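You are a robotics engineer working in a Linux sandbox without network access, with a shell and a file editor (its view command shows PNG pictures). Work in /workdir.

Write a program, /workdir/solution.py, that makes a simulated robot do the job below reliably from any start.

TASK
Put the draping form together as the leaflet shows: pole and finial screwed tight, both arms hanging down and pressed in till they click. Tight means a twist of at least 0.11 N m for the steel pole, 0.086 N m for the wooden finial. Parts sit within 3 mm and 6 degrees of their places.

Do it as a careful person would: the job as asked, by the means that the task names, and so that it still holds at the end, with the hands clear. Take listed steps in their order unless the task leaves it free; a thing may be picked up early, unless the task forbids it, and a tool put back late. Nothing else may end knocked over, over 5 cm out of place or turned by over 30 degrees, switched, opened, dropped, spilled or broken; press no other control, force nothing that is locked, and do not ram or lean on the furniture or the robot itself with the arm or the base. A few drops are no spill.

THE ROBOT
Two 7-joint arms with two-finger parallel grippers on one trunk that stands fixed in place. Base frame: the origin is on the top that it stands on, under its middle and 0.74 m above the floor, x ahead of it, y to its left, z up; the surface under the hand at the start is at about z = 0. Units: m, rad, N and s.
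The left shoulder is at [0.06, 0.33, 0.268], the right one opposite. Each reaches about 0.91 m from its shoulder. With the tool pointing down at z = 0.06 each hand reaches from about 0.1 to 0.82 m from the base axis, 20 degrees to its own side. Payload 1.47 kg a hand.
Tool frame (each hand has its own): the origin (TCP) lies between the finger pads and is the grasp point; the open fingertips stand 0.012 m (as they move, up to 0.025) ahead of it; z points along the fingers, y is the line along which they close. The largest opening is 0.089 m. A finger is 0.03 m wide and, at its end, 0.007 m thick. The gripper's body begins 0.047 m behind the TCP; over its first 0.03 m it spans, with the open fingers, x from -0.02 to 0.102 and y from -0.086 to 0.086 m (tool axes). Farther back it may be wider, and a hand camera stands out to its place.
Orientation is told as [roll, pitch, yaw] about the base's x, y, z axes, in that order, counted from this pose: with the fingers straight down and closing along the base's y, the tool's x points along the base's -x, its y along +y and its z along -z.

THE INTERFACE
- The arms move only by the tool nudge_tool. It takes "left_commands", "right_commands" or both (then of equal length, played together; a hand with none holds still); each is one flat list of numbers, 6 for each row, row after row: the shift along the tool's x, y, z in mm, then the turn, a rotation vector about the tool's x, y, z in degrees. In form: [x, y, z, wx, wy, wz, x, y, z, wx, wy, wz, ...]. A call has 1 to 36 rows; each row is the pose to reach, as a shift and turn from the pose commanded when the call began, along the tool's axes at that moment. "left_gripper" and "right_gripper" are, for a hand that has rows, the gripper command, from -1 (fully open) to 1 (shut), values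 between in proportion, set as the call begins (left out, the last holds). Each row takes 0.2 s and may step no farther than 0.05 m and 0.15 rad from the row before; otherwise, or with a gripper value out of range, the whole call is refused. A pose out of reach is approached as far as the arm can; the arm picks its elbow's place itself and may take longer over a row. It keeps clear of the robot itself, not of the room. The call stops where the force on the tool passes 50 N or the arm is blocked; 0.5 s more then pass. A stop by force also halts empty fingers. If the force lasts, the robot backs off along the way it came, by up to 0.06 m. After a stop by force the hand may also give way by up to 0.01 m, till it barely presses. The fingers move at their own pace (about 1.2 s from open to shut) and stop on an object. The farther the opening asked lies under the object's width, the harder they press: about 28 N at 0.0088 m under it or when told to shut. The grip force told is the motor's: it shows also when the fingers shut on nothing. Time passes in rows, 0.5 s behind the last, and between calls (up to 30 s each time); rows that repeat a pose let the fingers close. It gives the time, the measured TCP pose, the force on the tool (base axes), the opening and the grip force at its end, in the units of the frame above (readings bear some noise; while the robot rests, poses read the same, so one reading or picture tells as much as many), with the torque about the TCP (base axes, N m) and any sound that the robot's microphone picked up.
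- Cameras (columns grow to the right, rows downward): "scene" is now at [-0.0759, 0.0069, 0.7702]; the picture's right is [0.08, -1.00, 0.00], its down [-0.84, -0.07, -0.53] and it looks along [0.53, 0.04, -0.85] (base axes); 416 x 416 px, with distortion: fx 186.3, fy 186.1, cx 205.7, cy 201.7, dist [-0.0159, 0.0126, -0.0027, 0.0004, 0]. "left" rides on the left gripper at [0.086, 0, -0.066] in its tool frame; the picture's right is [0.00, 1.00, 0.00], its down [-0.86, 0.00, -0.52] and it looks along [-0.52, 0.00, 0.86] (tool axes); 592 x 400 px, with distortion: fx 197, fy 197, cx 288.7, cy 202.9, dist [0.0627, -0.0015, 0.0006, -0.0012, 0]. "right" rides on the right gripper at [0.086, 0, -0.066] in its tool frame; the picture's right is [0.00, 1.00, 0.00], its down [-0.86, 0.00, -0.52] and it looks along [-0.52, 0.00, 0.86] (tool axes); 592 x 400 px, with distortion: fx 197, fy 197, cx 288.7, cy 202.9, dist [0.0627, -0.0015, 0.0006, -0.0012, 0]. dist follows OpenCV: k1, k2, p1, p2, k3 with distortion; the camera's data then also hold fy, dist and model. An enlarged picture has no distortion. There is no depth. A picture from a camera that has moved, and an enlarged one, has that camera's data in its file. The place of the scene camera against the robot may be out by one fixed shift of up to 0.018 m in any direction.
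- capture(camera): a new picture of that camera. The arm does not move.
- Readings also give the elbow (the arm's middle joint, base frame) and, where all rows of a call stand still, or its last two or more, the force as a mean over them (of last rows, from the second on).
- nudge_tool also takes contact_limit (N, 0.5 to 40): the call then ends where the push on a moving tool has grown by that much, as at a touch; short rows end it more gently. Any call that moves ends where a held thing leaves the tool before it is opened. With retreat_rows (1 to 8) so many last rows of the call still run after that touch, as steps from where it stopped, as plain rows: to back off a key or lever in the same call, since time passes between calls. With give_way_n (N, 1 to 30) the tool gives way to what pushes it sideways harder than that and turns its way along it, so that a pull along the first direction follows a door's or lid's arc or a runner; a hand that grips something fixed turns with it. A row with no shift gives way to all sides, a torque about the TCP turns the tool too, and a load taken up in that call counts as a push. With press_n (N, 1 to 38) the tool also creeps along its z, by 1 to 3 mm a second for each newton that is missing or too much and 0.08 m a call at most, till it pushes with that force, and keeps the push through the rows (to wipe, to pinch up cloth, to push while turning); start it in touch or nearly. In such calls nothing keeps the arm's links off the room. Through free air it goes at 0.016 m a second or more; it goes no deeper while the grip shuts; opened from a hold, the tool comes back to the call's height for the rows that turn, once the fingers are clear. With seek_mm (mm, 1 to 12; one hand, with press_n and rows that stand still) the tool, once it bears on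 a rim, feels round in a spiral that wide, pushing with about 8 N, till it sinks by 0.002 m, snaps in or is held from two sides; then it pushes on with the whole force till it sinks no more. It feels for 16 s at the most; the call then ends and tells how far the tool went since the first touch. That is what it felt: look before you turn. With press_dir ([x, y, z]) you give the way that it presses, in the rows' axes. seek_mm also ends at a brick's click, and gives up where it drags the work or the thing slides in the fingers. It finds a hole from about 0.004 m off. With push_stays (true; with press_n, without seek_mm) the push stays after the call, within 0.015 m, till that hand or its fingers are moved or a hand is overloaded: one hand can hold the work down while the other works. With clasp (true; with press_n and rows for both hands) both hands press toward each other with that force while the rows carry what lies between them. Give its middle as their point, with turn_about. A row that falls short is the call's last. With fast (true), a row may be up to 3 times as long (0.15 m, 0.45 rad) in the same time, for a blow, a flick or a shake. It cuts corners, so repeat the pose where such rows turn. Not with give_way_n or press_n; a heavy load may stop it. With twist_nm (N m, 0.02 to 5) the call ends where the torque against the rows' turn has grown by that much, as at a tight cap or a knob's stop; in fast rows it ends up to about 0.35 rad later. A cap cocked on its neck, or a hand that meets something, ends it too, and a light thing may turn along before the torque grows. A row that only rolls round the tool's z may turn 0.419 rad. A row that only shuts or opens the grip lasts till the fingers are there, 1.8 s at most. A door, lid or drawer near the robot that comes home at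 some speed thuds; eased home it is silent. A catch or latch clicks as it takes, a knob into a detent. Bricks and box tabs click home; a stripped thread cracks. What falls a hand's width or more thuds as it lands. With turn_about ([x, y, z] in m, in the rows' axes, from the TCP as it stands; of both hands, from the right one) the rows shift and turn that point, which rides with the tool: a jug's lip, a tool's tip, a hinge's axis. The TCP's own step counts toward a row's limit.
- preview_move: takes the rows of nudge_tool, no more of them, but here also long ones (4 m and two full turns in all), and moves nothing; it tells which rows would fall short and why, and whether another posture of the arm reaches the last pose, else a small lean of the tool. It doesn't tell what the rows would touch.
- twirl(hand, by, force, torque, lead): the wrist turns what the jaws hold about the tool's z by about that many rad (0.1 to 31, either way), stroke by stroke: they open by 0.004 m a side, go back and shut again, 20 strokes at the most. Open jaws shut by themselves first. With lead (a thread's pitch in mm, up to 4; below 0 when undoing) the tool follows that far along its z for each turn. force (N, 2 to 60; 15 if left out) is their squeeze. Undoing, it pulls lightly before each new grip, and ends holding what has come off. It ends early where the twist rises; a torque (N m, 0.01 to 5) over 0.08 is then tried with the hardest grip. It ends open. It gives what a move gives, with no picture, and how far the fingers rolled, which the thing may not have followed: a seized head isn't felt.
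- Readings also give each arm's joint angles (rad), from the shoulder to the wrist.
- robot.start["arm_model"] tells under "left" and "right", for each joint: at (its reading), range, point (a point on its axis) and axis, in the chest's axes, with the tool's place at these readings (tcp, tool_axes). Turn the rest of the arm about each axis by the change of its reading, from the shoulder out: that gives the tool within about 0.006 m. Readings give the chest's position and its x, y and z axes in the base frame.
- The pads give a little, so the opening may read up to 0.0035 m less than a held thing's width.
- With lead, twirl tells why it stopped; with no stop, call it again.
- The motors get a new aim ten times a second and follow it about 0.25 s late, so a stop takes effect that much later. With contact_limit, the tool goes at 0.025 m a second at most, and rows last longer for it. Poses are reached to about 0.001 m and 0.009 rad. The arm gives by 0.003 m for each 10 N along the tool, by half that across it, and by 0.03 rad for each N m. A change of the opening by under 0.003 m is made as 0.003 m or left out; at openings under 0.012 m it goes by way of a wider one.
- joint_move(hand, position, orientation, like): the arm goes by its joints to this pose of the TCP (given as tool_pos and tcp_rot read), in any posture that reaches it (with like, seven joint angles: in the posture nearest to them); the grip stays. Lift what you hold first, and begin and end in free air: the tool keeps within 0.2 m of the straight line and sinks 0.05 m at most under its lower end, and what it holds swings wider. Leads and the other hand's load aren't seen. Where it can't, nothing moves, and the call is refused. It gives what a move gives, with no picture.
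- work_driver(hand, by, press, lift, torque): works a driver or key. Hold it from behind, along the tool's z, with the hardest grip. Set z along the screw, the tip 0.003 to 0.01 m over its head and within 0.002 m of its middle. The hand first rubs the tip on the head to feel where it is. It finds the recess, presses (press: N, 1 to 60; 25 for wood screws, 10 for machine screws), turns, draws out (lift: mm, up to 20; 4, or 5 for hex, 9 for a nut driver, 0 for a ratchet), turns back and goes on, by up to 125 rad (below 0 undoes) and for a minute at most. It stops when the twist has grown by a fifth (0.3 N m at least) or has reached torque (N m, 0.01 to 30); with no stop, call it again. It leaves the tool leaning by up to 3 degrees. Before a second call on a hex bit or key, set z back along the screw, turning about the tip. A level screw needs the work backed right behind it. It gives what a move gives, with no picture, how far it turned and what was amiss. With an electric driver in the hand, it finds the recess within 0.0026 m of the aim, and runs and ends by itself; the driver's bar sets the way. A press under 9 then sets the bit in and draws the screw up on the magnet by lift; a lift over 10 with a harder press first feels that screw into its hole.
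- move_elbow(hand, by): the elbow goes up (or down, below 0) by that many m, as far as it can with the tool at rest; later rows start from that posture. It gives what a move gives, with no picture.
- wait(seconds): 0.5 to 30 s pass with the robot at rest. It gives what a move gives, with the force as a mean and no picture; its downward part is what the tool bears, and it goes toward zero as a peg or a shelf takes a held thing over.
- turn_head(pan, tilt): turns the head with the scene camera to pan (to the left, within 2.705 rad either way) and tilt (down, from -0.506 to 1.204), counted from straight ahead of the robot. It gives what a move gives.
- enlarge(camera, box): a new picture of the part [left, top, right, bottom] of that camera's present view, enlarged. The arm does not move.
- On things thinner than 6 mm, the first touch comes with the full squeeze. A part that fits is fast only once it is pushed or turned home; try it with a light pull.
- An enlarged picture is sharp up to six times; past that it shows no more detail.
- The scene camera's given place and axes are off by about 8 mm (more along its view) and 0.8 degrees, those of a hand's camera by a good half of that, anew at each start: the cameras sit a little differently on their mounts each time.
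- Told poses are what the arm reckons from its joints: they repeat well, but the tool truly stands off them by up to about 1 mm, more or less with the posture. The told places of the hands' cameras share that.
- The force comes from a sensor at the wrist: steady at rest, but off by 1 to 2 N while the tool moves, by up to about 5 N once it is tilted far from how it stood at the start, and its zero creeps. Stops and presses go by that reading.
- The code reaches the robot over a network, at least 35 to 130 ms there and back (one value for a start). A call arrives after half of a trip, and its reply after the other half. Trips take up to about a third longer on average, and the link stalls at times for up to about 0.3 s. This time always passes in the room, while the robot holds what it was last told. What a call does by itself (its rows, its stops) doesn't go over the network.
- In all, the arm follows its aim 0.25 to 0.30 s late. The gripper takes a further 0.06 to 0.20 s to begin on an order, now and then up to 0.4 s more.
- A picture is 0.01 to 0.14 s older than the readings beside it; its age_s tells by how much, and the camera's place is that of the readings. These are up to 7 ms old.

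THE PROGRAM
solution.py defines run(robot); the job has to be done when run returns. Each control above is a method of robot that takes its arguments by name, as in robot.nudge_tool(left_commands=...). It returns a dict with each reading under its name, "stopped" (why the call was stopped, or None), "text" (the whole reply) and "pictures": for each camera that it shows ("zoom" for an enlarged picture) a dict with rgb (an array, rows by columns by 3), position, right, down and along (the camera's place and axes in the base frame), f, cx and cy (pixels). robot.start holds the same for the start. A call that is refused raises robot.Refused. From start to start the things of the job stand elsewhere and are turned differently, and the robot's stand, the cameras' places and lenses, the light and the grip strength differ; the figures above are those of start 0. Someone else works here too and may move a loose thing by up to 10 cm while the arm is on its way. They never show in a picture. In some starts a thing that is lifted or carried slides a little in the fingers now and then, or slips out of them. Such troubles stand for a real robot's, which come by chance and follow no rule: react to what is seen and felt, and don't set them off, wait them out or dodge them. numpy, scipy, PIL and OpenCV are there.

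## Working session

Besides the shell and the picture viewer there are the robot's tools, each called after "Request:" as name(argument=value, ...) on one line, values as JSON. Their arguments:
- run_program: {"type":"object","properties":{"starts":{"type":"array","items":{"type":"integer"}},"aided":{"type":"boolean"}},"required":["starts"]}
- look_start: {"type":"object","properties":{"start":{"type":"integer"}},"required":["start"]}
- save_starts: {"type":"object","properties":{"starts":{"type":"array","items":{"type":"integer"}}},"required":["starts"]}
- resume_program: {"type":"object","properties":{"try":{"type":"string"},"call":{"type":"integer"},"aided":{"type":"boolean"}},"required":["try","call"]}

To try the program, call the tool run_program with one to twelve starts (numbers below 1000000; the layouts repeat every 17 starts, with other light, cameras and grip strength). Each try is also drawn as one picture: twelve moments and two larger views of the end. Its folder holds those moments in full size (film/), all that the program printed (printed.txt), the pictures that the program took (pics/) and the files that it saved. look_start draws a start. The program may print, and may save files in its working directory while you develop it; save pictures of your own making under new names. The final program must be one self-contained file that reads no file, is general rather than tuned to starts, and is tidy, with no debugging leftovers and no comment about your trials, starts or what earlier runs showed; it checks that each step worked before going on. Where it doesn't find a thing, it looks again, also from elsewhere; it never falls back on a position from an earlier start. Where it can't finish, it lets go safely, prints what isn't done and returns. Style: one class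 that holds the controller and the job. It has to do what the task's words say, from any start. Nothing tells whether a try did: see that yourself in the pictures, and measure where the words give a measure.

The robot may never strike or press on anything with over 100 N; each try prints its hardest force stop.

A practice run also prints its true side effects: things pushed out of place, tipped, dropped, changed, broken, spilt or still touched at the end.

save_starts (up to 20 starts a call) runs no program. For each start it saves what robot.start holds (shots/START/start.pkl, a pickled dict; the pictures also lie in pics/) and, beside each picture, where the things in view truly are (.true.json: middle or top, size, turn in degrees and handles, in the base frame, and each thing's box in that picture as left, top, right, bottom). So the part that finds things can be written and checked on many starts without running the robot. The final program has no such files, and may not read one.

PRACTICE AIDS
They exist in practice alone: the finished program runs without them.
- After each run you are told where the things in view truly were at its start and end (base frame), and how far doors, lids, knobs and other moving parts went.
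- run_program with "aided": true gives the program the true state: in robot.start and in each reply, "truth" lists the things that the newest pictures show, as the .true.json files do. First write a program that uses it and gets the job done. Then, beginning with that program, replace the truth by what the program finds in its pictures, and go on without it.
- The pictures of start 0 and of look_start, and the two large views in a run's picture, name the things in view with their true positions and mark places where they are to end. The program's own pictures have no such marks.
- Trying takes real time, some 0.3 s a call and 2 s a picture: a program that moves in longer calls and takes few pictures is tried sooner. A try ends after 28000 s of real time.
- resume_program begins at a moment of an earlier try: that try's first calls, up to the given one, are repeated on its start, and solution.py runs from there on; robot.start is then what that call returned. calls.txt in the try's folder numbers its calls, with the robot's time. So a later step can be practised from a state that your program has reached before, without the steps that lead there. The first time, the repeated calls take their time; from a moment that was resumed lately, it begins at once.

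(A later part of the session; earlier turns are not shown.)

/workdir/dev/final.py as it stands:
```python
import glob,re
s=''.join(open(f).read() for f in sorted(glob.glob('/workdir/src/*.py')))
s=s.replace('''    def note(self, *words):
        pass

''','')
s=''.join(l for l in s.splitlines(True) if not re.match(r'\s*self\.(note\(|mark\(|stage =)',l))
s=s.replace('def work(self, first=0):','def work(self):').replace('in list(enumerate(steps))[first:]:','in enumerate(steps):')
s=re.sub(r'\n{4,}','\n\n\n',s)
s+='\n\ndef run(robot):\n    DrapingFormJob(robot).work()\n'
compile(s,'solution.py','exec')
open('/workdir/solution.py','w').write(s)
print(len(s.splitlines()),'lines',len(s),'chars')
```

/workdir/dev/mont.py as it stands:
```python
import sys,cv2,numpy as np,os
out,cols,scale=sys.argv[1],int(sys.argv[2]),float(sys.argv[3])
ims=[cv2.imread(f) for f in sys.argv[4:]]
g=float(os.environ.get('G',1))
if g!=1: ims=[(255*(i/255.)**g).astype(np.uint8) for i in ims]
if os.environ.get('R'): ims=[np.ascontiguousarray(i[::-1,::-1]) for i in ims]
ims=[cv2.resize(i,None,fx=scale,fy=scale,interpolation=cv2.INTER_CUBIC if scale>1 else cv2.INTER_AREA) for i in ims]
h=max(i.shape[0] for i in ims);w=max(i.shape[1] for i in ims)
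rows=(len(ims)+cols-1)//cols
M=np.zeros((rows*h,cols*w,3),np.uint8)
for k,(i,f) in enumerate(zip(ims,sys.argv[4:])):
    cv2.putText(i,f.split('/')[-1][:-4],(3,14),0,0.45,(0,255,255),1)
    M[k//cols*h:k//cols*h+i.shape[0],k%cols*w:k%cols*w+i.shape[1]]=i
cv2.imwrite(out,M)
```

```bash
cd /workdir; grep -v "  best\|  option\|REFUSED" runs/059_start110/log.txt | cut -c1-150 | grep -v located | awk -F'[#c ]' '$3>=135' | head -50; cat runs/054_start115/printed.txt runs/054_start113/printed.txt; sed -n 140,291p src/70_arms.py
```

```text
[912 #150 c54] inspected ring [0.6557 0.3241 0.176 0.2616 0.6366 0] 0.6766 [0.4494 -0.2421 0.0235] [0.00 0.00 -1.00]
[912 #150 c54] tilt ring 180
[919 #154 c55] close look ring 0.5918 0.5918 368 [0.3633 -0.3977 -0.0204]
[921 #156 c55] close look ring 0.5404 0.4993 740 [0.2248 -0.4076 0.3799]
[926 #159 c55] closed ring 0.0533 27.5 [0 -0.1 -0.2]
[928 #163 c58] load ring 0.5629 318 [0.0169 0.9969 -0.9354] [-0.0349 0.5816 -0.0355]
[933 #164 c59]   hand over 53 [3.76 3.93 4.08 4.16]
[938 #168 c59] load ring 0.7536 312 [-0.06 -1.13 -1.78] [-0.10 -1.11 -0.01]
[944 #172 c60] taker sees 0.8096 237 [1.50 -3.20 2.44]
[949 #174 c60] closed ring 0.0527 26.7 [-3.50 0.90 -1.80]
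[952 #178 c60] handed 0.4191 646 [0.88 1.02 -0.32] [-2.63 -0.12 -0.00]
[963 #184 c62] load ring 0.8913 236 [-2.00 1.34 -0.47] [-0.01 -2.90 0.05]
[966 #186 c62] set down ring -0.4322 [0.3 0.1 -0.5] [0.0003 0.0009 1]
[969 #189 c62] close look ring 0.5902 0.5902 314 [1.03 1.49 -0.03]
[969 #189 c62] tilt ring 0.05736
[974 #193 c63] close look ring 0.7531 0.7531 293 [-2.73 -0.49 -0.02]
[976 #195 c63] close look ring 0.5726 0.4543 618 [-0.0594 -0.2506 -0.2559]
[982 #198 c63] closed ring 0.0521 27.2 [-0.60 -0.20 -1.60]
[984 #202 c66] load ring 0.671 197 [-1.03 2.63 1.63] [0.5464 0.1315 -0.4571]
[984 #202 c66] MARK ring_taken
[992 #206 c67] load ring 0.6614 258 [0.27 -1.39 -0.81] [0.20 -1.26 -0.17]
[993 #209 c67] line up ring 0.738 195 [1.54 -0.71 -1.04] 0.6016 186 [-0.86 1.56 0.02]
[998 #215 c68] line up ring 0.8003 221 [-0.2658 -0.2641 -0.1929] 0.5466 234 [-0.29 2.46 0.18]
[1003 #217 c68] lowered ring False 174.5 [0.2 -0.3 0.1] [0 0] [-0.1786 -0.3167]
[1005 #218 c68] lowered ring False 154.3 [0.1 -0.4 0.4] [0 0] [0.0214 -0.2167]
[1008 #219 c68] lowered ring False 134.2 [0 -0.5 0] [0 0] [0.0214 0.1833]
[1010 #220 c68] lowered ring False 117.6 [0.3 -0.3 0.1] [0 0] [0.073 0.2829]
[1010 #221 c68] line up ring 0.9464 56 [0.1782 0.0329 0.5662] 0.6443 237 [1.62 0.06 0.07]
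[1013 #223 c68] lowered ring True 105.6 [-0.8 0.7 -0.1] [0 0] [-1.04 0.17]
[1020 #229 c68] lowered ring False 87.81 [0 0.5 0.5] [-2.17 -0.38] [-2.45 0.37]
[1023 #230 c68] lowered ring False 68.03 [-1.30 3.50 1.80] [-2.17 -0.38] [-1.95 -0.01]
[1025 #231 c68] lowered ring False 47.81 [-0.3 0.3 -0.2] [-2.47 0.42] [-2.15 0.27]
[1028 #232 c68] lowered ring False 28.01 [-0.4 0.3 -0.1] [-2.47 0.42] [-2.56 0.17]
[1030 #233 c68] lowered ring False 7.409 [-0.4 0.1 0] [-2.47 0.42] [-2.67 0.37]
[1032 #234 c68] lowered ring True 0.5087 [-0.2 -0.1 0.3] [-2.47 0.42] [-2.64 0.27]
[1036 #236 c68] MARK step4
finding the parts: the right camera could not be checked against the foot
making room: the arm 1 was not found
the pincushion: the ring is not where it was
the second arm: the arm 2 is out of reach
the second arm: the arm 2 is out of reach
the second arm: the arm 2 is out of reach
setting the torso straight: the torso still leans
setting the torso straight: the torso still leans
setting the torso straight: the torso still leans
The draping form is put together.
making room: no place was found for the finial
The draping form is put together.
        for hand, load in list(self.held.items()):
            if load and load[0].startswith('arm') and load[1][2, 2] > 0 and np.linalg.norm(load[1][:3, 3]) < 0.04:
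                self.hand_over(hand, GRIPS['limb'][0])

    def present(self, hand, socket, gap, aside=(0, 0)):
        """Brings the held arm's peg on to a socket's axis, with this gap between the shoulders."""
        goal, hold = self.things['torso'] @ socket @ shift(*aside, -gap), self.held[hand][1]
        if self.glide(hand, goal @ inverse(hold), step=0.01, rest=1, contact_limit=5)['stopped']:
            raise Setback('the arm met something on its way to the socket')
        self.steer(hand, place(hold, 0.009 * Z), place(goal, 0.009 * Z), 0.3 * MM)
        if np.linalg.norm((self.load_pose(hand) - goal)[:3, 3]) > 0.0035:
            raise Setback('the socket has turned out of reach')

    def watch_socket(self, hand, socket, views):
        """Takes a hand's camera to the side of a socket, well round from earlier views; tells whether it got there."""
        seat = self.things['torso'] @ socket
        target = place(seat, -0.005 * Z)
        lookouts = self.lookouts(target, (.15, .2, .26), np.array((5, 20, 35, 50, 65, 80)) * DEG, AROUND)
        eyes = lookouts @ HAND_CAMERA
        sights = eyes[:, :3, 2] @ seat[:3, :3]
        penalties = 12 * np.linalg.norm(eyes[:, :3, 3] - target, axis=1) + 2 * np.abs(sights[:, 2] - 0.35)
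        for view in views:
            penalties += 6 * (unit(sights[:, :2]) @ unit(view.told[:3, 2] @ seat[:3, :2])) ** 2
        aslant = (sights[:, 2] > 0.12) & (sights[:, 2] < 0.6)
        return self.move_camera(hand, target, 0.03, lookouts[aslant], self.form, penalties[aslant])

    def joint_view(self, hand, socket):
        """The other hand's picture of a socket and of the shoulder that this hand holds to it."""
        points = (self.things['torso'] @ socket)[:3, 3], place(self.load_pose(hand), -0.015 * Z)
        return self.zoom(OTHER[hand], points, 0.022)

    def line_up_peg(self, hand, socket):
        """Measures the held arm and its socket in the same pictures, which the other hand takes from two sides."""
        name, views = self.held[hand][0], []
        for gap in (0.018, 0.014):
            if self.watch_socket(OTHER[hand], socket, views):
                if not views:
                    self.look_at_torso(OTHER[hand])
                self.present(hand, socket, gap)
                views.append(self.joint_view(hand, socket))
                hold = self.held[hand][1]
                load = self.best_fit(views, [
                    self.guess(name, hold @ shift(up * MM, 0, out * MM), (1.5, 1.5, 1.5, 1, 1, 2), hand, hold)
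                    for up in (0, 2, -2, 4, -4, 6) for out in (0, 2, -2)])
                load = self.best_roll(views, load, 12) if len(views) > 1 else load
                upper = self.upper_guess((1, 1, 1, .8, .8, 1))
                self.fit(views, [load, upper], (20, 14, 8, 4, 2.5))
                self.note('line up', load.score, load.count, upper.score, upper.count, place(inverse(self.things['torso'] @ socket) @ upper.pose @ socket, (0, 0, 0)) / MM, place(inverse(self.held[hand][1]) @ load.pose, (0, 0, 0)) / MM)
                if min(load.score, upper.score) < 0.35:
                    raise Setback(f'{name} cannot be lined up with its socket')
                self.move_upper(upper.pose)
                self.held[hand] = name, load.pose
        if not views:
            raise Setback(f'the socket for {name} cannot be seen')
        if abs(bearing(self.held[hand][1][2:0:-1, 2])) > 20 * DEG:
            raise Setback(f'{name} sits askew in the fingers')

    def enter_peg(self, hand, socket):
        """Slips the peg lightly into its socket, and sees whether it went in or pushed the torso aside.

        How deep it got on the bevel tells how far off it was, and so where to try next."""
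        spots = np.mgrid[-3:3.1:0.25, -3:3.1:0.25].reshape(2, -1).T * MM
        belief = np.exp(-0.5 * ((spots / (1.5 * MM)) ** 2).sum(axis=1))
        for attempt in range(8):
            aside = spots[belief.argmax()]
            self.present(hand, socket, 0.013, aside)
            way = (self.things['torso'] @ socket)[:3, 2]
            self.slide(hand, 0.0095 * way, step=0.002, rest=1, contact_limit=2.5)
            guesses = [self.upper_guess((1, 1, .5, .5, .5, 1), offset=pushed * way) for pushed in (0, 0.003, 0.006)]
            self.move_upper(self.best_fit([self.joint_view(hand, socket)], guesses).pose)
            self.note('entered', aside / MM, (inverse(self.things['torso'] @ socket) @ self.load_pose(hand))[:3, 3] / MM, np.array([g.score for g in guesses]), self.force(hand))
            offset = (inverse(self.things['torso'] @ socket) @ self.load_pose(hand))[:3, 3] / MM
            gap = -offset[2] if np.linalg.norm(offset[:2]) < 4 else np.inf
            if gap < 6.8 + 0.3 * min(attempt, 4):
                return
            expected = np.interp(np.linalg.norm(spots - aside, axis=1) / MM, (0.4, 0.9, 2.4), (5, 7.2, 9.3))
            belief *= np.exp(-0.5 * ((min(gap, 9.3) - expected) / 0.8) ** 2) + 0.01
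            self.slide(hand, -0.006 * way)
        raise Setback(f'the peg of {self.held[hand][0]} did not go into its socket')

    def squeeze(self, hand, seat, most):
        """Pushes along a socket's axis while the other hand pushes back, till the catch snaps; tells whether it did."""
        backer, way = OTHER[hand], seat[:3, 2]
        unloaded = {side: self.force(side) for side in HANDS}
        push = backing = 0.0
        snapped, pushes = False, []
        while not snapped and push < most and len(pushes) < 45 and not (len(pushes) > 5 and 8 < push < pushes[-5] + 1):
            steps = {hand: way * 0.9 * MM,
                     backer: -way * np.clip(0.25 * (0.9 * push + 1.5 * (push > 2) - backing), -1, 1) * MM}
            snapped = self.heard(self.slide_both(steps), 'snap', 'click')
            push, backing = (unloaded[hand] - self.force(hand)) @ way, (self.force(backer) - unloaded[backer]) @ way
            pushes.append(push)
            self.note('  squeeze', push, backing, (self.force(hand) - unloaded[hand]) @ seat[:3, :3], snapped)
        for _ in range(4):
            if max(push, backing) > 2:
                self.slide_both({hand: -way * push * 0.25 * MM, backer: way * backing * 0.25 * MM})
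                push, backing = (unloaded[hand] - self.force(hand)) @ way, (self.force(backer) - unloaded[backer]) @ way
                self.note('  relax', push, backing)
        return snapped

    @staticmethod
    def heard(reply, *sounds):
        return any(sound in line for line in reply['text'].splitlines() if line.startswith('heard') for sound in sounds)

    def mount_arm(self, name, socket):
        if name in self.form:
            return
        if self.pressing is None:
            self.empty_hands()
        if self.holder(name) is None:
            self.pressing = None
            self.inspect(name)
            self.pressing = giver, pick, _, angle = self.plan_pressing(name, socket)
            self.spin_torso(angle)
            self.take(giver, name, pick)
        giver, _, grip, _ = self.pressing
        hand = OTHER[giver]
        if self.held[giver]:
            self.hand_over(giver, grip)
        if self.approach(hand, *self.press_plan(hand, socket, self.held[hand][1])) is None:
            self.spin_torso(self.plan_spin(hand, socket, [(self.held[hand][1], 0)])[1])
            raise Setback(f'{name} cannot be brought to its socket')
        self.rest(hand)
        self.look_at_load(hand)
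        self.present(hand, socket, 0.035)
        self.line_up_peg(hand, socket)
        self.enter_peg(hand, socket)
        self.mark(name + '_offered')
        self.hold_torso(giver)
        self.press_arm(hand, socket)

    def press_arm(self, hand, socket):
        """Presses the arm in till it clicks, lets go, and sees that it hangs there."""
        name, backer = self.held[hand][0], OTHER[hand]
        snapped = self.squeeze(hand, self.things['torso'] @ socket, 39)
        self.note('pressed', snapped, -(inverse(self.things['torso'] @ socket) @ self.load_pose(hand))[2, 3] / MM)
        if not snapped:
            self.slide(hand, -0.012 * (self.things['torso'] @ socket)[:3, 2], step=0.003, contact_limit=4)
            raise Setback(f'{name} did not click')
        self.held[hand], self.things[name] = None, self.things['torso'] @ socket
        self.form.append(name)
        self.set_opening(hand, self.opening(hand) + 2 * PLAY)
        self.glide(hand, self.aims[hand] @ shift(0, 0, -.07), rest=1)
        self.release_torso(backer)
        self.look_at_torso(backer)
        arm = self.guess(name, self.things[name], (2, 2, 2, 1, 1, 2), pivot=self.things[name])
        self.fit([self.zoom(hand, place(self.things[name], self.kind(name).points))], [arm], (20, 14, 8, 4, 2.5))
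        self.note('hangs', arm.score, arm.count, (inverse(self.things[name]) @ arm.pose)[:3, 3] / MM, rotation_vector(inverse(self.things[name]) @ arm.pose) / DEG)
        if arm.score < 0.3:
            self.form.remove(name)
            self.things[name] = self.fallen(name, self.things[name])
            raise Setback(f'{name} did not stay in its socket')
```

View /workdir/runs/054_start115/film.png

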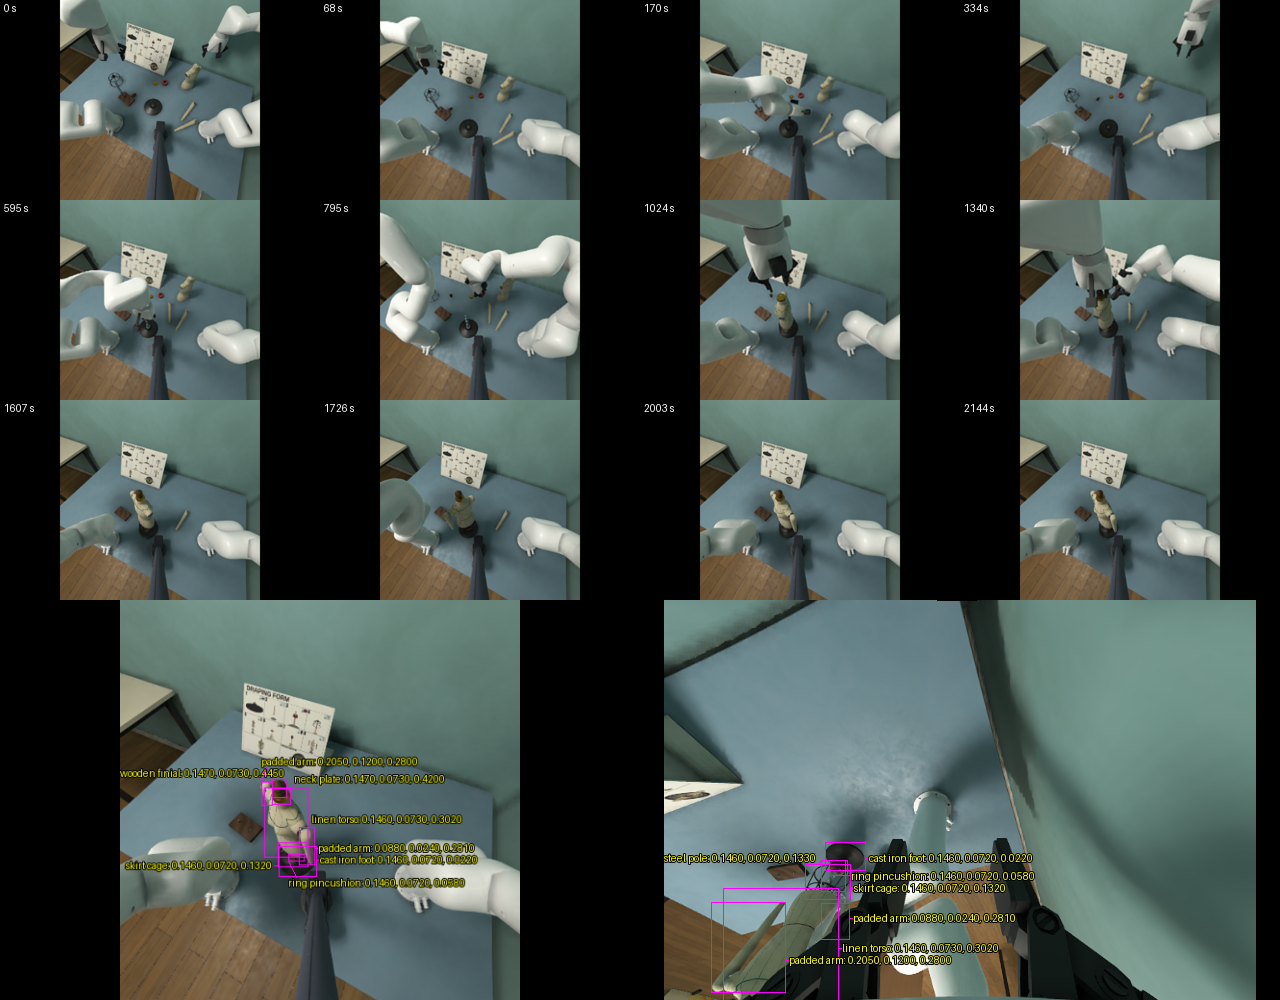

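```bash
cd /workdir; wc -l runs/054_start115/calls.txt; awk '{printf "%s:%s:%s ", $1,int($2),substr($4,1,2)} END{print ""}' runs/054_start115/calls.txt | tr ' ' '\n' | grep -n ":ca" | tr '\n' ' '
```

```text
1304 runs/054_start115/calls.txt
1:1:0:ca 5:5:4:ca 10:10:12:ca 83:83:102:ca 87:87:108:ca 90:90:113:ca 177:177:239:ca 273:273:387:ca 280:280:388:ca 355:355:498:ca 424:424:696:ca 448:448:723:ca 474:474:754:ca 541:541:848:ca 586:586:908:ca 593:593:911:ca 640:640:972:ca 689:689:1028:ca 806:806:1409:ca 936:936:1607:ca 969:969:1670:ca 990:990:1698:ca 1009:1009:1725:ca 1161:1161:1947:ca 1200:1200:2003:ca 1234:1234:2050:ca 1269:1269:2096:ca 
```

```bash
cd /workdir; python3 dev/final.py; awk 'length>124' solution.py | head; grep -n "self.note\|self.mark\|traceback\|pickle\|open(" solution.py | head; wc -l solution.py; python3 -c "import ast;ast.parse(open('solution.py').read())"; cp solution.py /tmp/final_060.py; cp -r src /tmp/src_060; tail -8 solution.py
```

```text
2677 lines 152702 chars
2677 solution.py
            try:
                action()
            except Exception as setback:
                print(f'withdrawing: {setback}')


def run(robot):
    DrapingFormJob(robot).work()
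```

Request:
run_program(starts=[117,118,119,120,121,122])

```text
start 117: the program ran to its end; ended at 1719 s after 940 calls; force stops 0; side effects: none; picture: runs/060_start117/film.png
truly, at the start (base frame, m): cast iron foot middle [0.364, -0.08, 0.022], turned 131.0 degrees; ring pincushion middle [0.296, 0.087, 0.012], turned -165.0 degrees; skirt cage middle [0.222, 0.196, 0.039], turned -37.0 degrees; linen torso middle [0.598, -0.102, 0.131], turned -141.0 degrees; neck plate middle [0.426, 0.083, 0.005], turned -93.0 degrees; steel pole middle [0.129, 0.027, 0.119], turned -45.0 degrees; wooden finial middle [0.497, 0.017, 0.015], turned -47.0 degrees; padded arm middle [0.455, -0.405, 0.016], turned 77.0 degrees; padded arm middle [0.396, -0.223, 0.016], turned 129.0 degrees; draping form leaflet middle [0.434, 0.37, 0.133], turned -60.0 degrees; peg block middle [0.15, 0.005, 0.015], turned -45.0 degrees
truly, at the end (base frame, m): cast iron foot middle [0.365, -0.08, 0.022], turned 129.0 degrees; ring pincushion middle [0.365, -0.081, 0.058], turned 140.0 degrees; skirt cage middle [0.365, -0.08, 0.131], turned 115.0 degrees; linen torso middle [0.364, -0.079, 0.302], turned -95.0 degrees; neck plate middle [0.365, -0.08, 0.42], turned 145.0 degrees; wooden finial middle [0.365, -0.079, 0.445], turned -172.0 degrees; padded arm middle [0.358, -0.154, 0.28], turned -5.0 degrees; padded arm middle [0.372, -0.004, 0.28], turned 175.0 degrees
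the finial: the finial was out of reach
the second arm: the arm 2 is out of reach
The draping form is put together.

start 118: the program ran to its end; ended at 1966 s after 1042 calls; force stops 0; side effects: none; picture: runs/060_start118/film.png
truly, at the start (base frame, m): cast iron foot middle [0.171, 0.086, 0.022], turned 73.0 degrees; ring pincushion middle [0.406, 0.254, 0.012], turned -150.0 degrees; skirt cage middle [0.485, 0.423, 0.039], turned -121.0 degrees; linen torso middle [0.431, -0.05, 0.131], turned 28.0 degrees; neck plate middle [0.189, 0.252, 0.005], turned 15.0 degrees; steel pole middle [0.303, 0.401, 0.119], turned -103.0 degrees; wooden finial middle [0.198, 0.253, 0.022], turned 92.0 degrees; padded arm middle [0.149, -0.123, 0.016], turned 95.0 degrees; padded arm middle [0.339, -0.168, 0.016], turned 83.0 degrees; peg block middle [0.297, 0.372, 0.015], turned -103.0 degrees; draping form leaflet middle [0.698, 0.316, 0.133], turned -112.0 degrees
truly, at the end (base frame, m): cast iron foot middle [0.17, 0.082, 0.022], turned 72.0 degrees; ring pincushion middle [0.17, 0.083, 0.058], turned 120.0 degrees; skirt cage middle [0.17, 0.082, 0.131], turned -168.0 degrees; linen torso middle [0.17, 0.083, 0.302], turned 41.0 degrees; neck plate middle [0.169, 0.085, 0.42], turned 21.0 degrees; steel pole middle [0.17, 0.082, 0.133], turned -153.0 degrees; wooden finial middle [0.169, 0.084, 0.445], turned -173.0 degrees; padded arm middle [0.226, 0.133, 0.28], turned 131.0 degrees; padded arm middle [0.113, 0.034, 0.28], turned -49.0 degrees
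the second arm: the arm 2 slipped out of the fingers
the second arm: the arm 2 slipped out of the fingers
The draping form is put together.

start 119: the program ran to its end; ended at 1619 s after 826 calls; force stops 0; side effects: none; picture: runs/060_start119/film.png
truly, at the start (base frame, m): cast iron foot middle [0.277, -0.034, 0.022], turned -37.0 degrees; ring pincushion middle [0.385, 0.065, 0.012], turned -106.0 degrees; skirt cage middle [0.24, 0.32, 0.039], turned -46.0 degrees; linen torso middle [0.459, -0.081, 0.131], turned -43.0 degrees; neck plate middle [0.354, -0.226, 0.005], turned 175.0 degrees; steel pole middle [0.187, 0.171, 0.119], turned -71.0 degrees; wooden finial middle [0.177, 0.022, 0.013], turned -39.0 degrees; padded arm middle [0.563, -0.344, 0.016], turned 143.0 degrees; padded arm middle [0.511, -0.183, 0.016], turned 138.0 degrees; draping form leaflet middle [0.475, 0.36, 0.133], turned -72.0 degrees; peg block middle [0.197, 0.143, 0.015], turned -71.0 degrees
truly, at the end (base frame, m): cast iron foot middle [0.277, -0.034, 0.022], turned -38.0 degrees; ring pincushion middle [0.278, -0.034, 0.058], turned -136.0 degrees; skirt cage middle [0.277, -0.034, 0.131], turned -135.0 degrees; linen torso middle [0.276, -0.034, 0.302], turned -114.0 degrees; neck plate middle [0.276, -0.034, 0.42], turned 115.0 degrees; steel pole middle [0.277, -0.034, 0.133], turned -88.0 degrees; wooden finial middle [0.277, -0.034, 0.445], turned -74.0 degrees; padded arm middle [0.246, -0.103, 0.28], turned -24.0 degrees; padded arm middle [0.308, 0.034, 0.28], turned 156.0 degrees
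The draping form is put together.

start 120: the program ran to its end; ended at 1856 s after 1016 calls; force stops 0; side effects: none; picture: runs/060_start120/film.png
truly, at the start (base frame, m): cast iron foot middle [0.283, 0.123, 0.022], turned -177.0 degrees; ring pincushion middle [0.409, 0.193, 0.012], turned -77.0 degrees; skirt cage middle [0.401, 0.407, 0.039], turned -98.0 degrees; linen torso middle [0.264, -0.075, 0.131], turned -119.0 degrees; neck plate middle [0.123, -0.035, 0.005], turned -103.0 degrees; steel pole middle [0.244, 0.361, 0.119], turned -116.0 degrees; wooden finial middle [0.144, 0.079, 0.015], turned 69.0 degrees; padded arm middle [0.212, -0.294, 0.016], turned 100.0 degrees; padded arm middle [0.089, -0.169, 0.016], turned 78.0 degrees; draping form leaflet middle [0.628, 0.2, 0.133], turned -114.0 degrees; peg block middle [0.231, 0.334, 0.015], turned -116.0 degrees
truly, at the end (base frame, m): cast iron foot middle [0.285, 0.123, 0.022], turned -176.0 degrees; ring pincushion middle [0.285, 0.122, 0.058], turned -33.0 degrees; skirt cage middle [0.285, 0.123, 0.132], turned 84.0 degrees; linen torso middle [0.284, 0.123, 0.302], turned -63.0 degrees; neck plate middle [0.285, 0.122, 0.42], turned -47.0 degrees; wooden finial middle [0.284, 0.123, 0.445], turned 18.0 degrees; padded arm middle [0.321, 0.057, 0.28], turned 27.0 degrees; padded arm middle [0.249, 0.19, 0.28], turned -153.0 degrees
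screwing the pole on: the pole was out of reach
screwing the pole on: the pole was out of reach
screwing the pole on: the pole was out of reach
setting the torso straight: the torso still leans
setting the torso straight: the torso still leans
The draping form is put together.

start 121: the program ran to its end; ended at 2181 s after 1166 calls; force stops 0; side effects: form arm r is still touched; picture: runs/060_start121/film.png
truly, at the start (base frame, m): cast iron foot middle [0.392, -0.026, 0.022], turned 30.0 degrees; ring pincushion middle [0.309, 0.176, 0.012], turned -51.0 degrees; skirt cage middle [0.24, 0.307, 0.039], turned -79.0 degrees; linen torso middle [0.604, -0.119, 0.131], turned 0.0 degrees; neck plate middle [0.253, -0.067, 0.005], turned -113.0 degrees; steel pole middle [0.211, 0.127, 0.119], turned -75.0 degrees; wooden finial middle [0.283, 0.078, 0.013], turned 3.0 degrees; padded arm middle [0.527, -0.385, 0.016], turned 124.0 degrees; padded arm middle [0.408, -0.308, 0.016], turned 110.0 degrees; draping form leaflet middle [0.458, 0.354, 0.133], turned -60.0 degrees; peg block middle [0.218, 0.098, 0.015], turned -75.0 degrees
truly, at the end (base frame, m): cast iron foot middle [0.4, -0.031, 0.022], turned 29.0 degrees; ring pincushion middle [0.4, -0.03, 0.058], turned 9.0 degrees; skirt cage middle [0.4, -0.03, 0.132], turned 109.0 degrees; linen torso middle [0.398, -0.032, 0.302], turned -95.0 degrees; neck plate middle [0.399, -0.034, 0.42], turned 101.0 degrees; steel pole middle [0.4, -0.031, 0.133], turned -97.0 degrees; wooden finial middle [0.399, -0.033, 0.445], turned 131.0 degrees; padded arm middle [0.392, -0.107, 0.28], turned -5.0 degrees; padded arm middle [0.22, -0.574, 0.49], turned -158.0 degrees
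the neck plate: the plate slipped out of the fingers
the first arm: the arm 1 was not found
the second arm: arm 2 cannot be handed over
the second arm: arm 2 cannot be handed over
the second arm: no place was found for the arm 2
the second arm: the fingers did not close on the arm 2 as they should
the second arm: no place was found for the arm 2
the second arm: the fingers did not close on the arm 2 as they should
the second arm: no place was found for the arm 2
the second arm: the fingers did not close on the arm 2 as they should
the second arm: no place was found for the arm 2
the second arm: arm 2 cannot be handed over
the second arm: no place was found for the arm 2
the second arm: the fingers did not close on the arm 2 as they should
the second arm: no place was found for the arm 2
the second arm: arm 2 cannot be handed over
Not done: the second arm, setting the torso straight
withdrawing: no place was found for the arm 2
withdrawing: no place was found for the arm 2

start 122: the program ran to its end; ended at 1912 s after 1009 calls; force stops 0; side effects: none; picture: runs/060_start122/film.png
truly, at the start (base frame, m): cast iron foot middle [0.259, -0.057, 0.022], turned 156.0 degrees; ring pincushion middle [0.289, 0.16, 0.012], turned -64.0 degrees; skirt cage middle [0.212, 0.265, 0.039], turned -52.0 degrees; linen torso middle [0.497, -0.044, 0.131], turned -72.0 degrees; neck plate middle [0.209, -0.234, 0.005], turned 37.0 degrees; steel pole middle [0.147, 0.129, 0.119], turned -64.0 degrees; wooden finial middle [0.383, 0.124, 0.013], turned -22.0 degrees; padded arm middle [0.553, -0.253, 0.016], turned 95.0 degrees; padded arm middle [0.396, -0.202, 0.016], turned 101.0 degrees; draping form leaflet middle [0.453, 0.374, 0.133],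 turned -69.0 degrees; peg block middle [0.16, 0.102, 0.015], turned -64.0 degrees
truly, at the end (base frame, m): cast iron foot middle [0.259, -0.057, 0.022], turned 155.0 degrees; ring pincushion middle [0.258, -0.058, 0.058], turned -126.0 degrees; skirt cage middle [0.259, -0.057, 0.131], turned -51.0 degrees; linen torso middle [0.258, -0.057, 0.302], turned -108.0 degrees; neck plate middle [0.258, -0.057, 0.42], turned 84.0 degrees; steel pole middle [0.259, -0.057, 0.133], turned -66.0 degrees; wooden finial middle [0.258, -0.057, 0.445], turned -91.0 degrees; padded arm middle [0.233, -0.128, 0.281], turned -18.0 degrees; padded arm middle [0.282, 0.014, 0.28], turned 162.0 degrees
the second arm: the fingers did not close on the arm 2 as they should
the second arm: the fingers did not close on the arm 2 as they should
the second arm: the fingers did not close on the arm 2 as they should
The draping form is put together.
```

```bash
cd /workdir; wc -l runs/060_start121/calls.txt; awk '$1>=800{printf "%s:%s:%s ", $1,int($2),substr($4,1,2)} END{print ""}' runs/060_start121/calls.txt; ls runs/060_start121/pics | grep png | sort -n | awk -F_ '$1>=800' | grep zoom | sed 's/_zoom.png//' | tr '\n' ' '
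```

```text
1158 runs/060_start121/calls.txt
800:1600:en 801:1601:en 802:1602:en 803:1603:nu 804:1606:jo 805:1608:jo 806:1609:nu 807:1609:en 808:1609:en 809:1610:en 810:1614:jo 811:1615:jo 812:1617:nu 813:1617:en 814:1623:jo 815:1625:jo 816:1628:jo 817:1629:nu 818:1629:en 819:1629:en 820:1630:en 821:1634:jo 822:1637:jo 823:1638:nu 824:1638:en 825:1643:jo 826:1645:jo 827:1647:jo 828:1649:jo 829:1652:jo 830:1653:jo 831:1654:nu 832:1654:en 833:1655:en 834:1656:en 835:1659:jo 836:1661:jo 837:1662:nu 838:1662:en 839:1668:jo 840:1670:jo 841:1673:jo 842:1675:jo 843:1675:ca 844:1675:en 845:1675:en 846:1675:en 847:1676:nu 848:1680:jo 849:1683:jo 850:1685:nu 851:1685:en 852:1685:en 853:1686:en 854:1688:jo 855:1691:jo 856:1692:nu 857:1692:en 858:1698:jo 859:1700:jo 860:1702:jo 861:1704:jo 862:1705:nu 863:1705:en 864:1705:en 865:1706:en 866:1709:jo 867:1712:jo 868:1713:jo 869:1714:nu 870:1714:en 871:1719:jo 872:1721:jo 873:1724:jo 874:1726:jo 875:1727:nu 876:1727:en 877:1727:en 878:1729:en 879:1731:jo 880:1733:jo 881:1735:jo 882:1736:nu 883:1736:en 884:1741:jo 885:1743:jo 886:1746:jo 887:1749:jo 888:1751:jo 889:1751:ca 890:1751:en 891:1751:en 892:1751:en 893:1753:nu 894:1756:jo 895:1759:jo 896:1760:nu 897:1760:en 898:1764:jo 899:1765:jo 900:1766:nu 901:1766:en 902:1772:jo 903:1773:jo 904:1776:jo 905:1778:jo 906:1780:jo 907:1782:jo 908:1783:nu 909:1783:en 910:1783:en 911:1784:en 912:1787:jo 913:1789:jo 914:1790:nu 915:1790:en 916:1795:jo 917:1796:jo 918:1798:nu 919:1798:en 920:1800:nu 921:1801:nu 922:1802:nu 923:1803:nu 924:1805:nu 925:1808:nu 926:1811:jo 927:1813:jo 928:1814:jo 929:1814:ca 930:1814:en 931:1814:en 932:1815:en 933:1816:nu 934:1819:jo 935:1821:jo 936:1822:jo 937:1823:jo 938:1823:jo 939:1824:jo 940:1825:jo 941:1828:jo 942:1829:nu 943:1829:en 944:1829:en 945:1831:en 946:1833:jo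 947:1836:jo 948:1837:nu 949:1837:en 950:1843:jo 951:1845:jo 952:1846:nu 953:1846:en 954:1849:nu 955:1850:nu 956:1854:nu 957:1855:jo 958:1857:jo 959:1859:jo 960:1861:jo 961:1861:ca 962:1861:en 963:1862:en 964:1862:en 965:1864:nu 966:1868:jo 967:1869:nu 968:1869:en 969:1869:en 970:1871:en 971:1874:jo 972:1876:jo 973:1878:nu 974:1879:nu 975:1880:nu 976:1881:nu 977:1882:nu 978:1883:nu 979:1884:nu 980:1886:jo 981:1887:nu 982:1887:en 983:1892:jo 984:1894:jo 985:1896:jo 986:1899:jo 987:1901:jo 988:1902:jo 989:1904:jo 990:1905:nu 991:1905:en 992:1905:en 993:1906:en 994:1909:jo 995:1911:jo 996:1913:nu 997:1913:en 998:1919:jo 999:1921:jo 1000:1922:nu 1001:1922:en 1002:1924:nu 1003:1926:nu 1004:1929:nu 1005:1931:jo 1006:1933:jo 1007:1936:jo 1008:1938:jo 1009:1938:ca 1010:1938:en 1011:1938:en 1012:1939:en 1013:1941:nu 1014:1943:jo 1015:1944:nu 1016:1944:en 1017:1945:en 1018:1946:en 1019:1949:jo 1020:1952:jo 1021:1954:jo 1022:1955:nu 1023:1956:en 1024:1960:jo 1025:1962:jo 1026:1963:jo 1027:1966:jo 1028:1967:nu 1029:1967:en 1030:1968:en 1031:1969:en 1032:1970:jo 1033:1971:jo 1034:1973:jo 1035:1974:jo 1036:1975:nu 1037:1975:en 1038:1980:jo 1039:1981:jo 1040:1984:jo 1041:1987:jo 1042:1989:jo 1043:1990:nu 1044:1990:en 1045:1990:en 1046:1991:en 1047:1994:jo 1048:1996:jo 1049:1997:nu 1050:1997:en 1051:2002:jo 1052:2004:jo 1053:2005:jo 1054:2008:jo 1055:2011:jo 1056:2012:jo 1057:2013:ca 1058:2013:en 1059:2013:en 1060:2013:en 1061:2014:nu 1062:2016:jo 1063:2018:jo 1064:2020:jo 1065:2021:jo 1066:2022:nu 1067:2022:en 1068:2023:en 1069:2024:en 1070:2026:jo 1071:2028:jo 1072:2029:jo 1073:2031:nu 1074:2031:en 1075:2036:jo 1076:2038:jo 1077:2040:jo 1078:2043:jo 1079:2045:jo 1080:2047:jo 1081:2048:nu 1082:2048:en 1083:2048:en 1084:2050:en 1085:2053:jo 1086:2055:jo 1087:2056:nu 1088:2056:en 1089:2062:jo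 1090:2064:jo 1091:2066:jo 1092:2069:jo 1093:2070:nu 1094:2070:en 1095:2070:en 1096:2072:en 1097:2075:jo 1098:2077:jo 1099:2079:jo 1100:2080:nu 1101:2080:en 1102:2085:jo 1103:2087:jo 1104:2089:jo 1105:2091:nu 1106:2091:en 1107:2093:nu 1108:2095:nu 1109:2098:nu 1110:2100:jo 1111:2102:jo 1112:2104:jo 1113:2106:jo 1114:2106:ca 1115:2106:en 1116:2106:en 1117:2106:en 1118:2108:nu 1119:2112:jo 1120:2113:nu 1121:2114:en 1122:2114:en 1123:2115:en 1124:2118:jo 1125:2120:jo 1126:2122:jo 1127:2123:jo 1128:2124:nu 1129:2124:en 1130:2129:jo 1131:2130:jo 1132:2131:jo 1133:2134:jo 1134:2137:jo 1135:2139:jo 1136:2141:nu 1137:2141:en 1138:2141:en 1139:2142:en 1140:2145:jo 1141:2147:jo 1142:2148:jo 1143:2149:nu 1144:2149:en 1145:2154:jo 1146:2157:jo 1147:2158:jo 1148:2162:jo 1149:2162:nu 1150:2163:en 1151:2165:jo 1152:2168:jo 1153:2170:nu 1154:2170:en 1155:2175:jo 1156:2176:jo 1157:2178:jo 1158:2180:jo 
805 806 813 814 815 818 822 827 837 843 845 851 852 853 858 859 860 864 869 870 871 875 883 884 885 889 895 896 897 902 903 904 908 914 915 916 921 927 928 929 934 941 942 943 948 952 960 961 962 966 970 981 982 983 994 995 996 1000 1004 1013 1014 1015 1019 1020 1021 1036 1045 1046 1047 1051 1055 1064 1065 1066 1070 1071 1072 1077 1083 1084 1085 1091 1098 1099 1100 1104 1112 1113 1114 1121 1122 1123 1128 1136 1137 1138 1142 1148 1149 1150 1155 1160 1169 1170 1171 1175 1176 1177 1185 1193 1194 1195 1200 1206 1210 
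```

View /workdir/runs/060_start121/film.png

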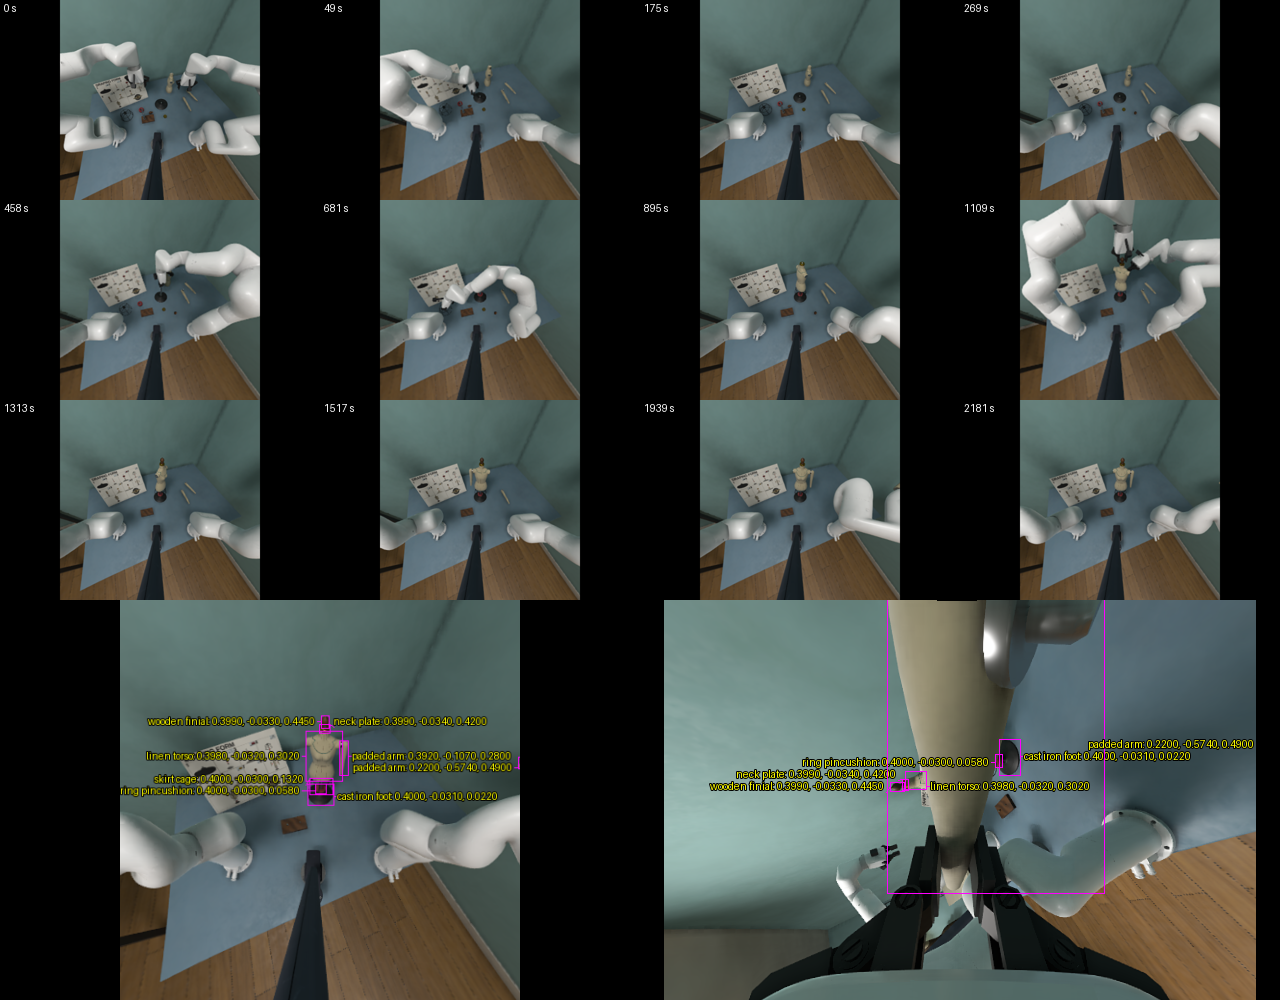

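```bash
cd /workdir; P=runs/060_start121/pics; ls $P | grep png | sort -n | awk -F_ '$1>=760 && $1<=830' | sed 's/.png//' | tr '\n' ' '; python3 dev/mont.py /tmp/a.png 5 0.5 $(ls $P | grep zoom.png | sort -n | awk -F_ -v P=$P '$1>=815 && $1<=897 {print P"/"$0}' | head -25)
```

```text
760_zoom 765_zoom 773_zoom 776_zoom 782_zoom 805_zoom 806_zoom 812_scene 813_zoom 814_zoom 815_zoom 818_zoom 822_zoom 827_zoom 
```

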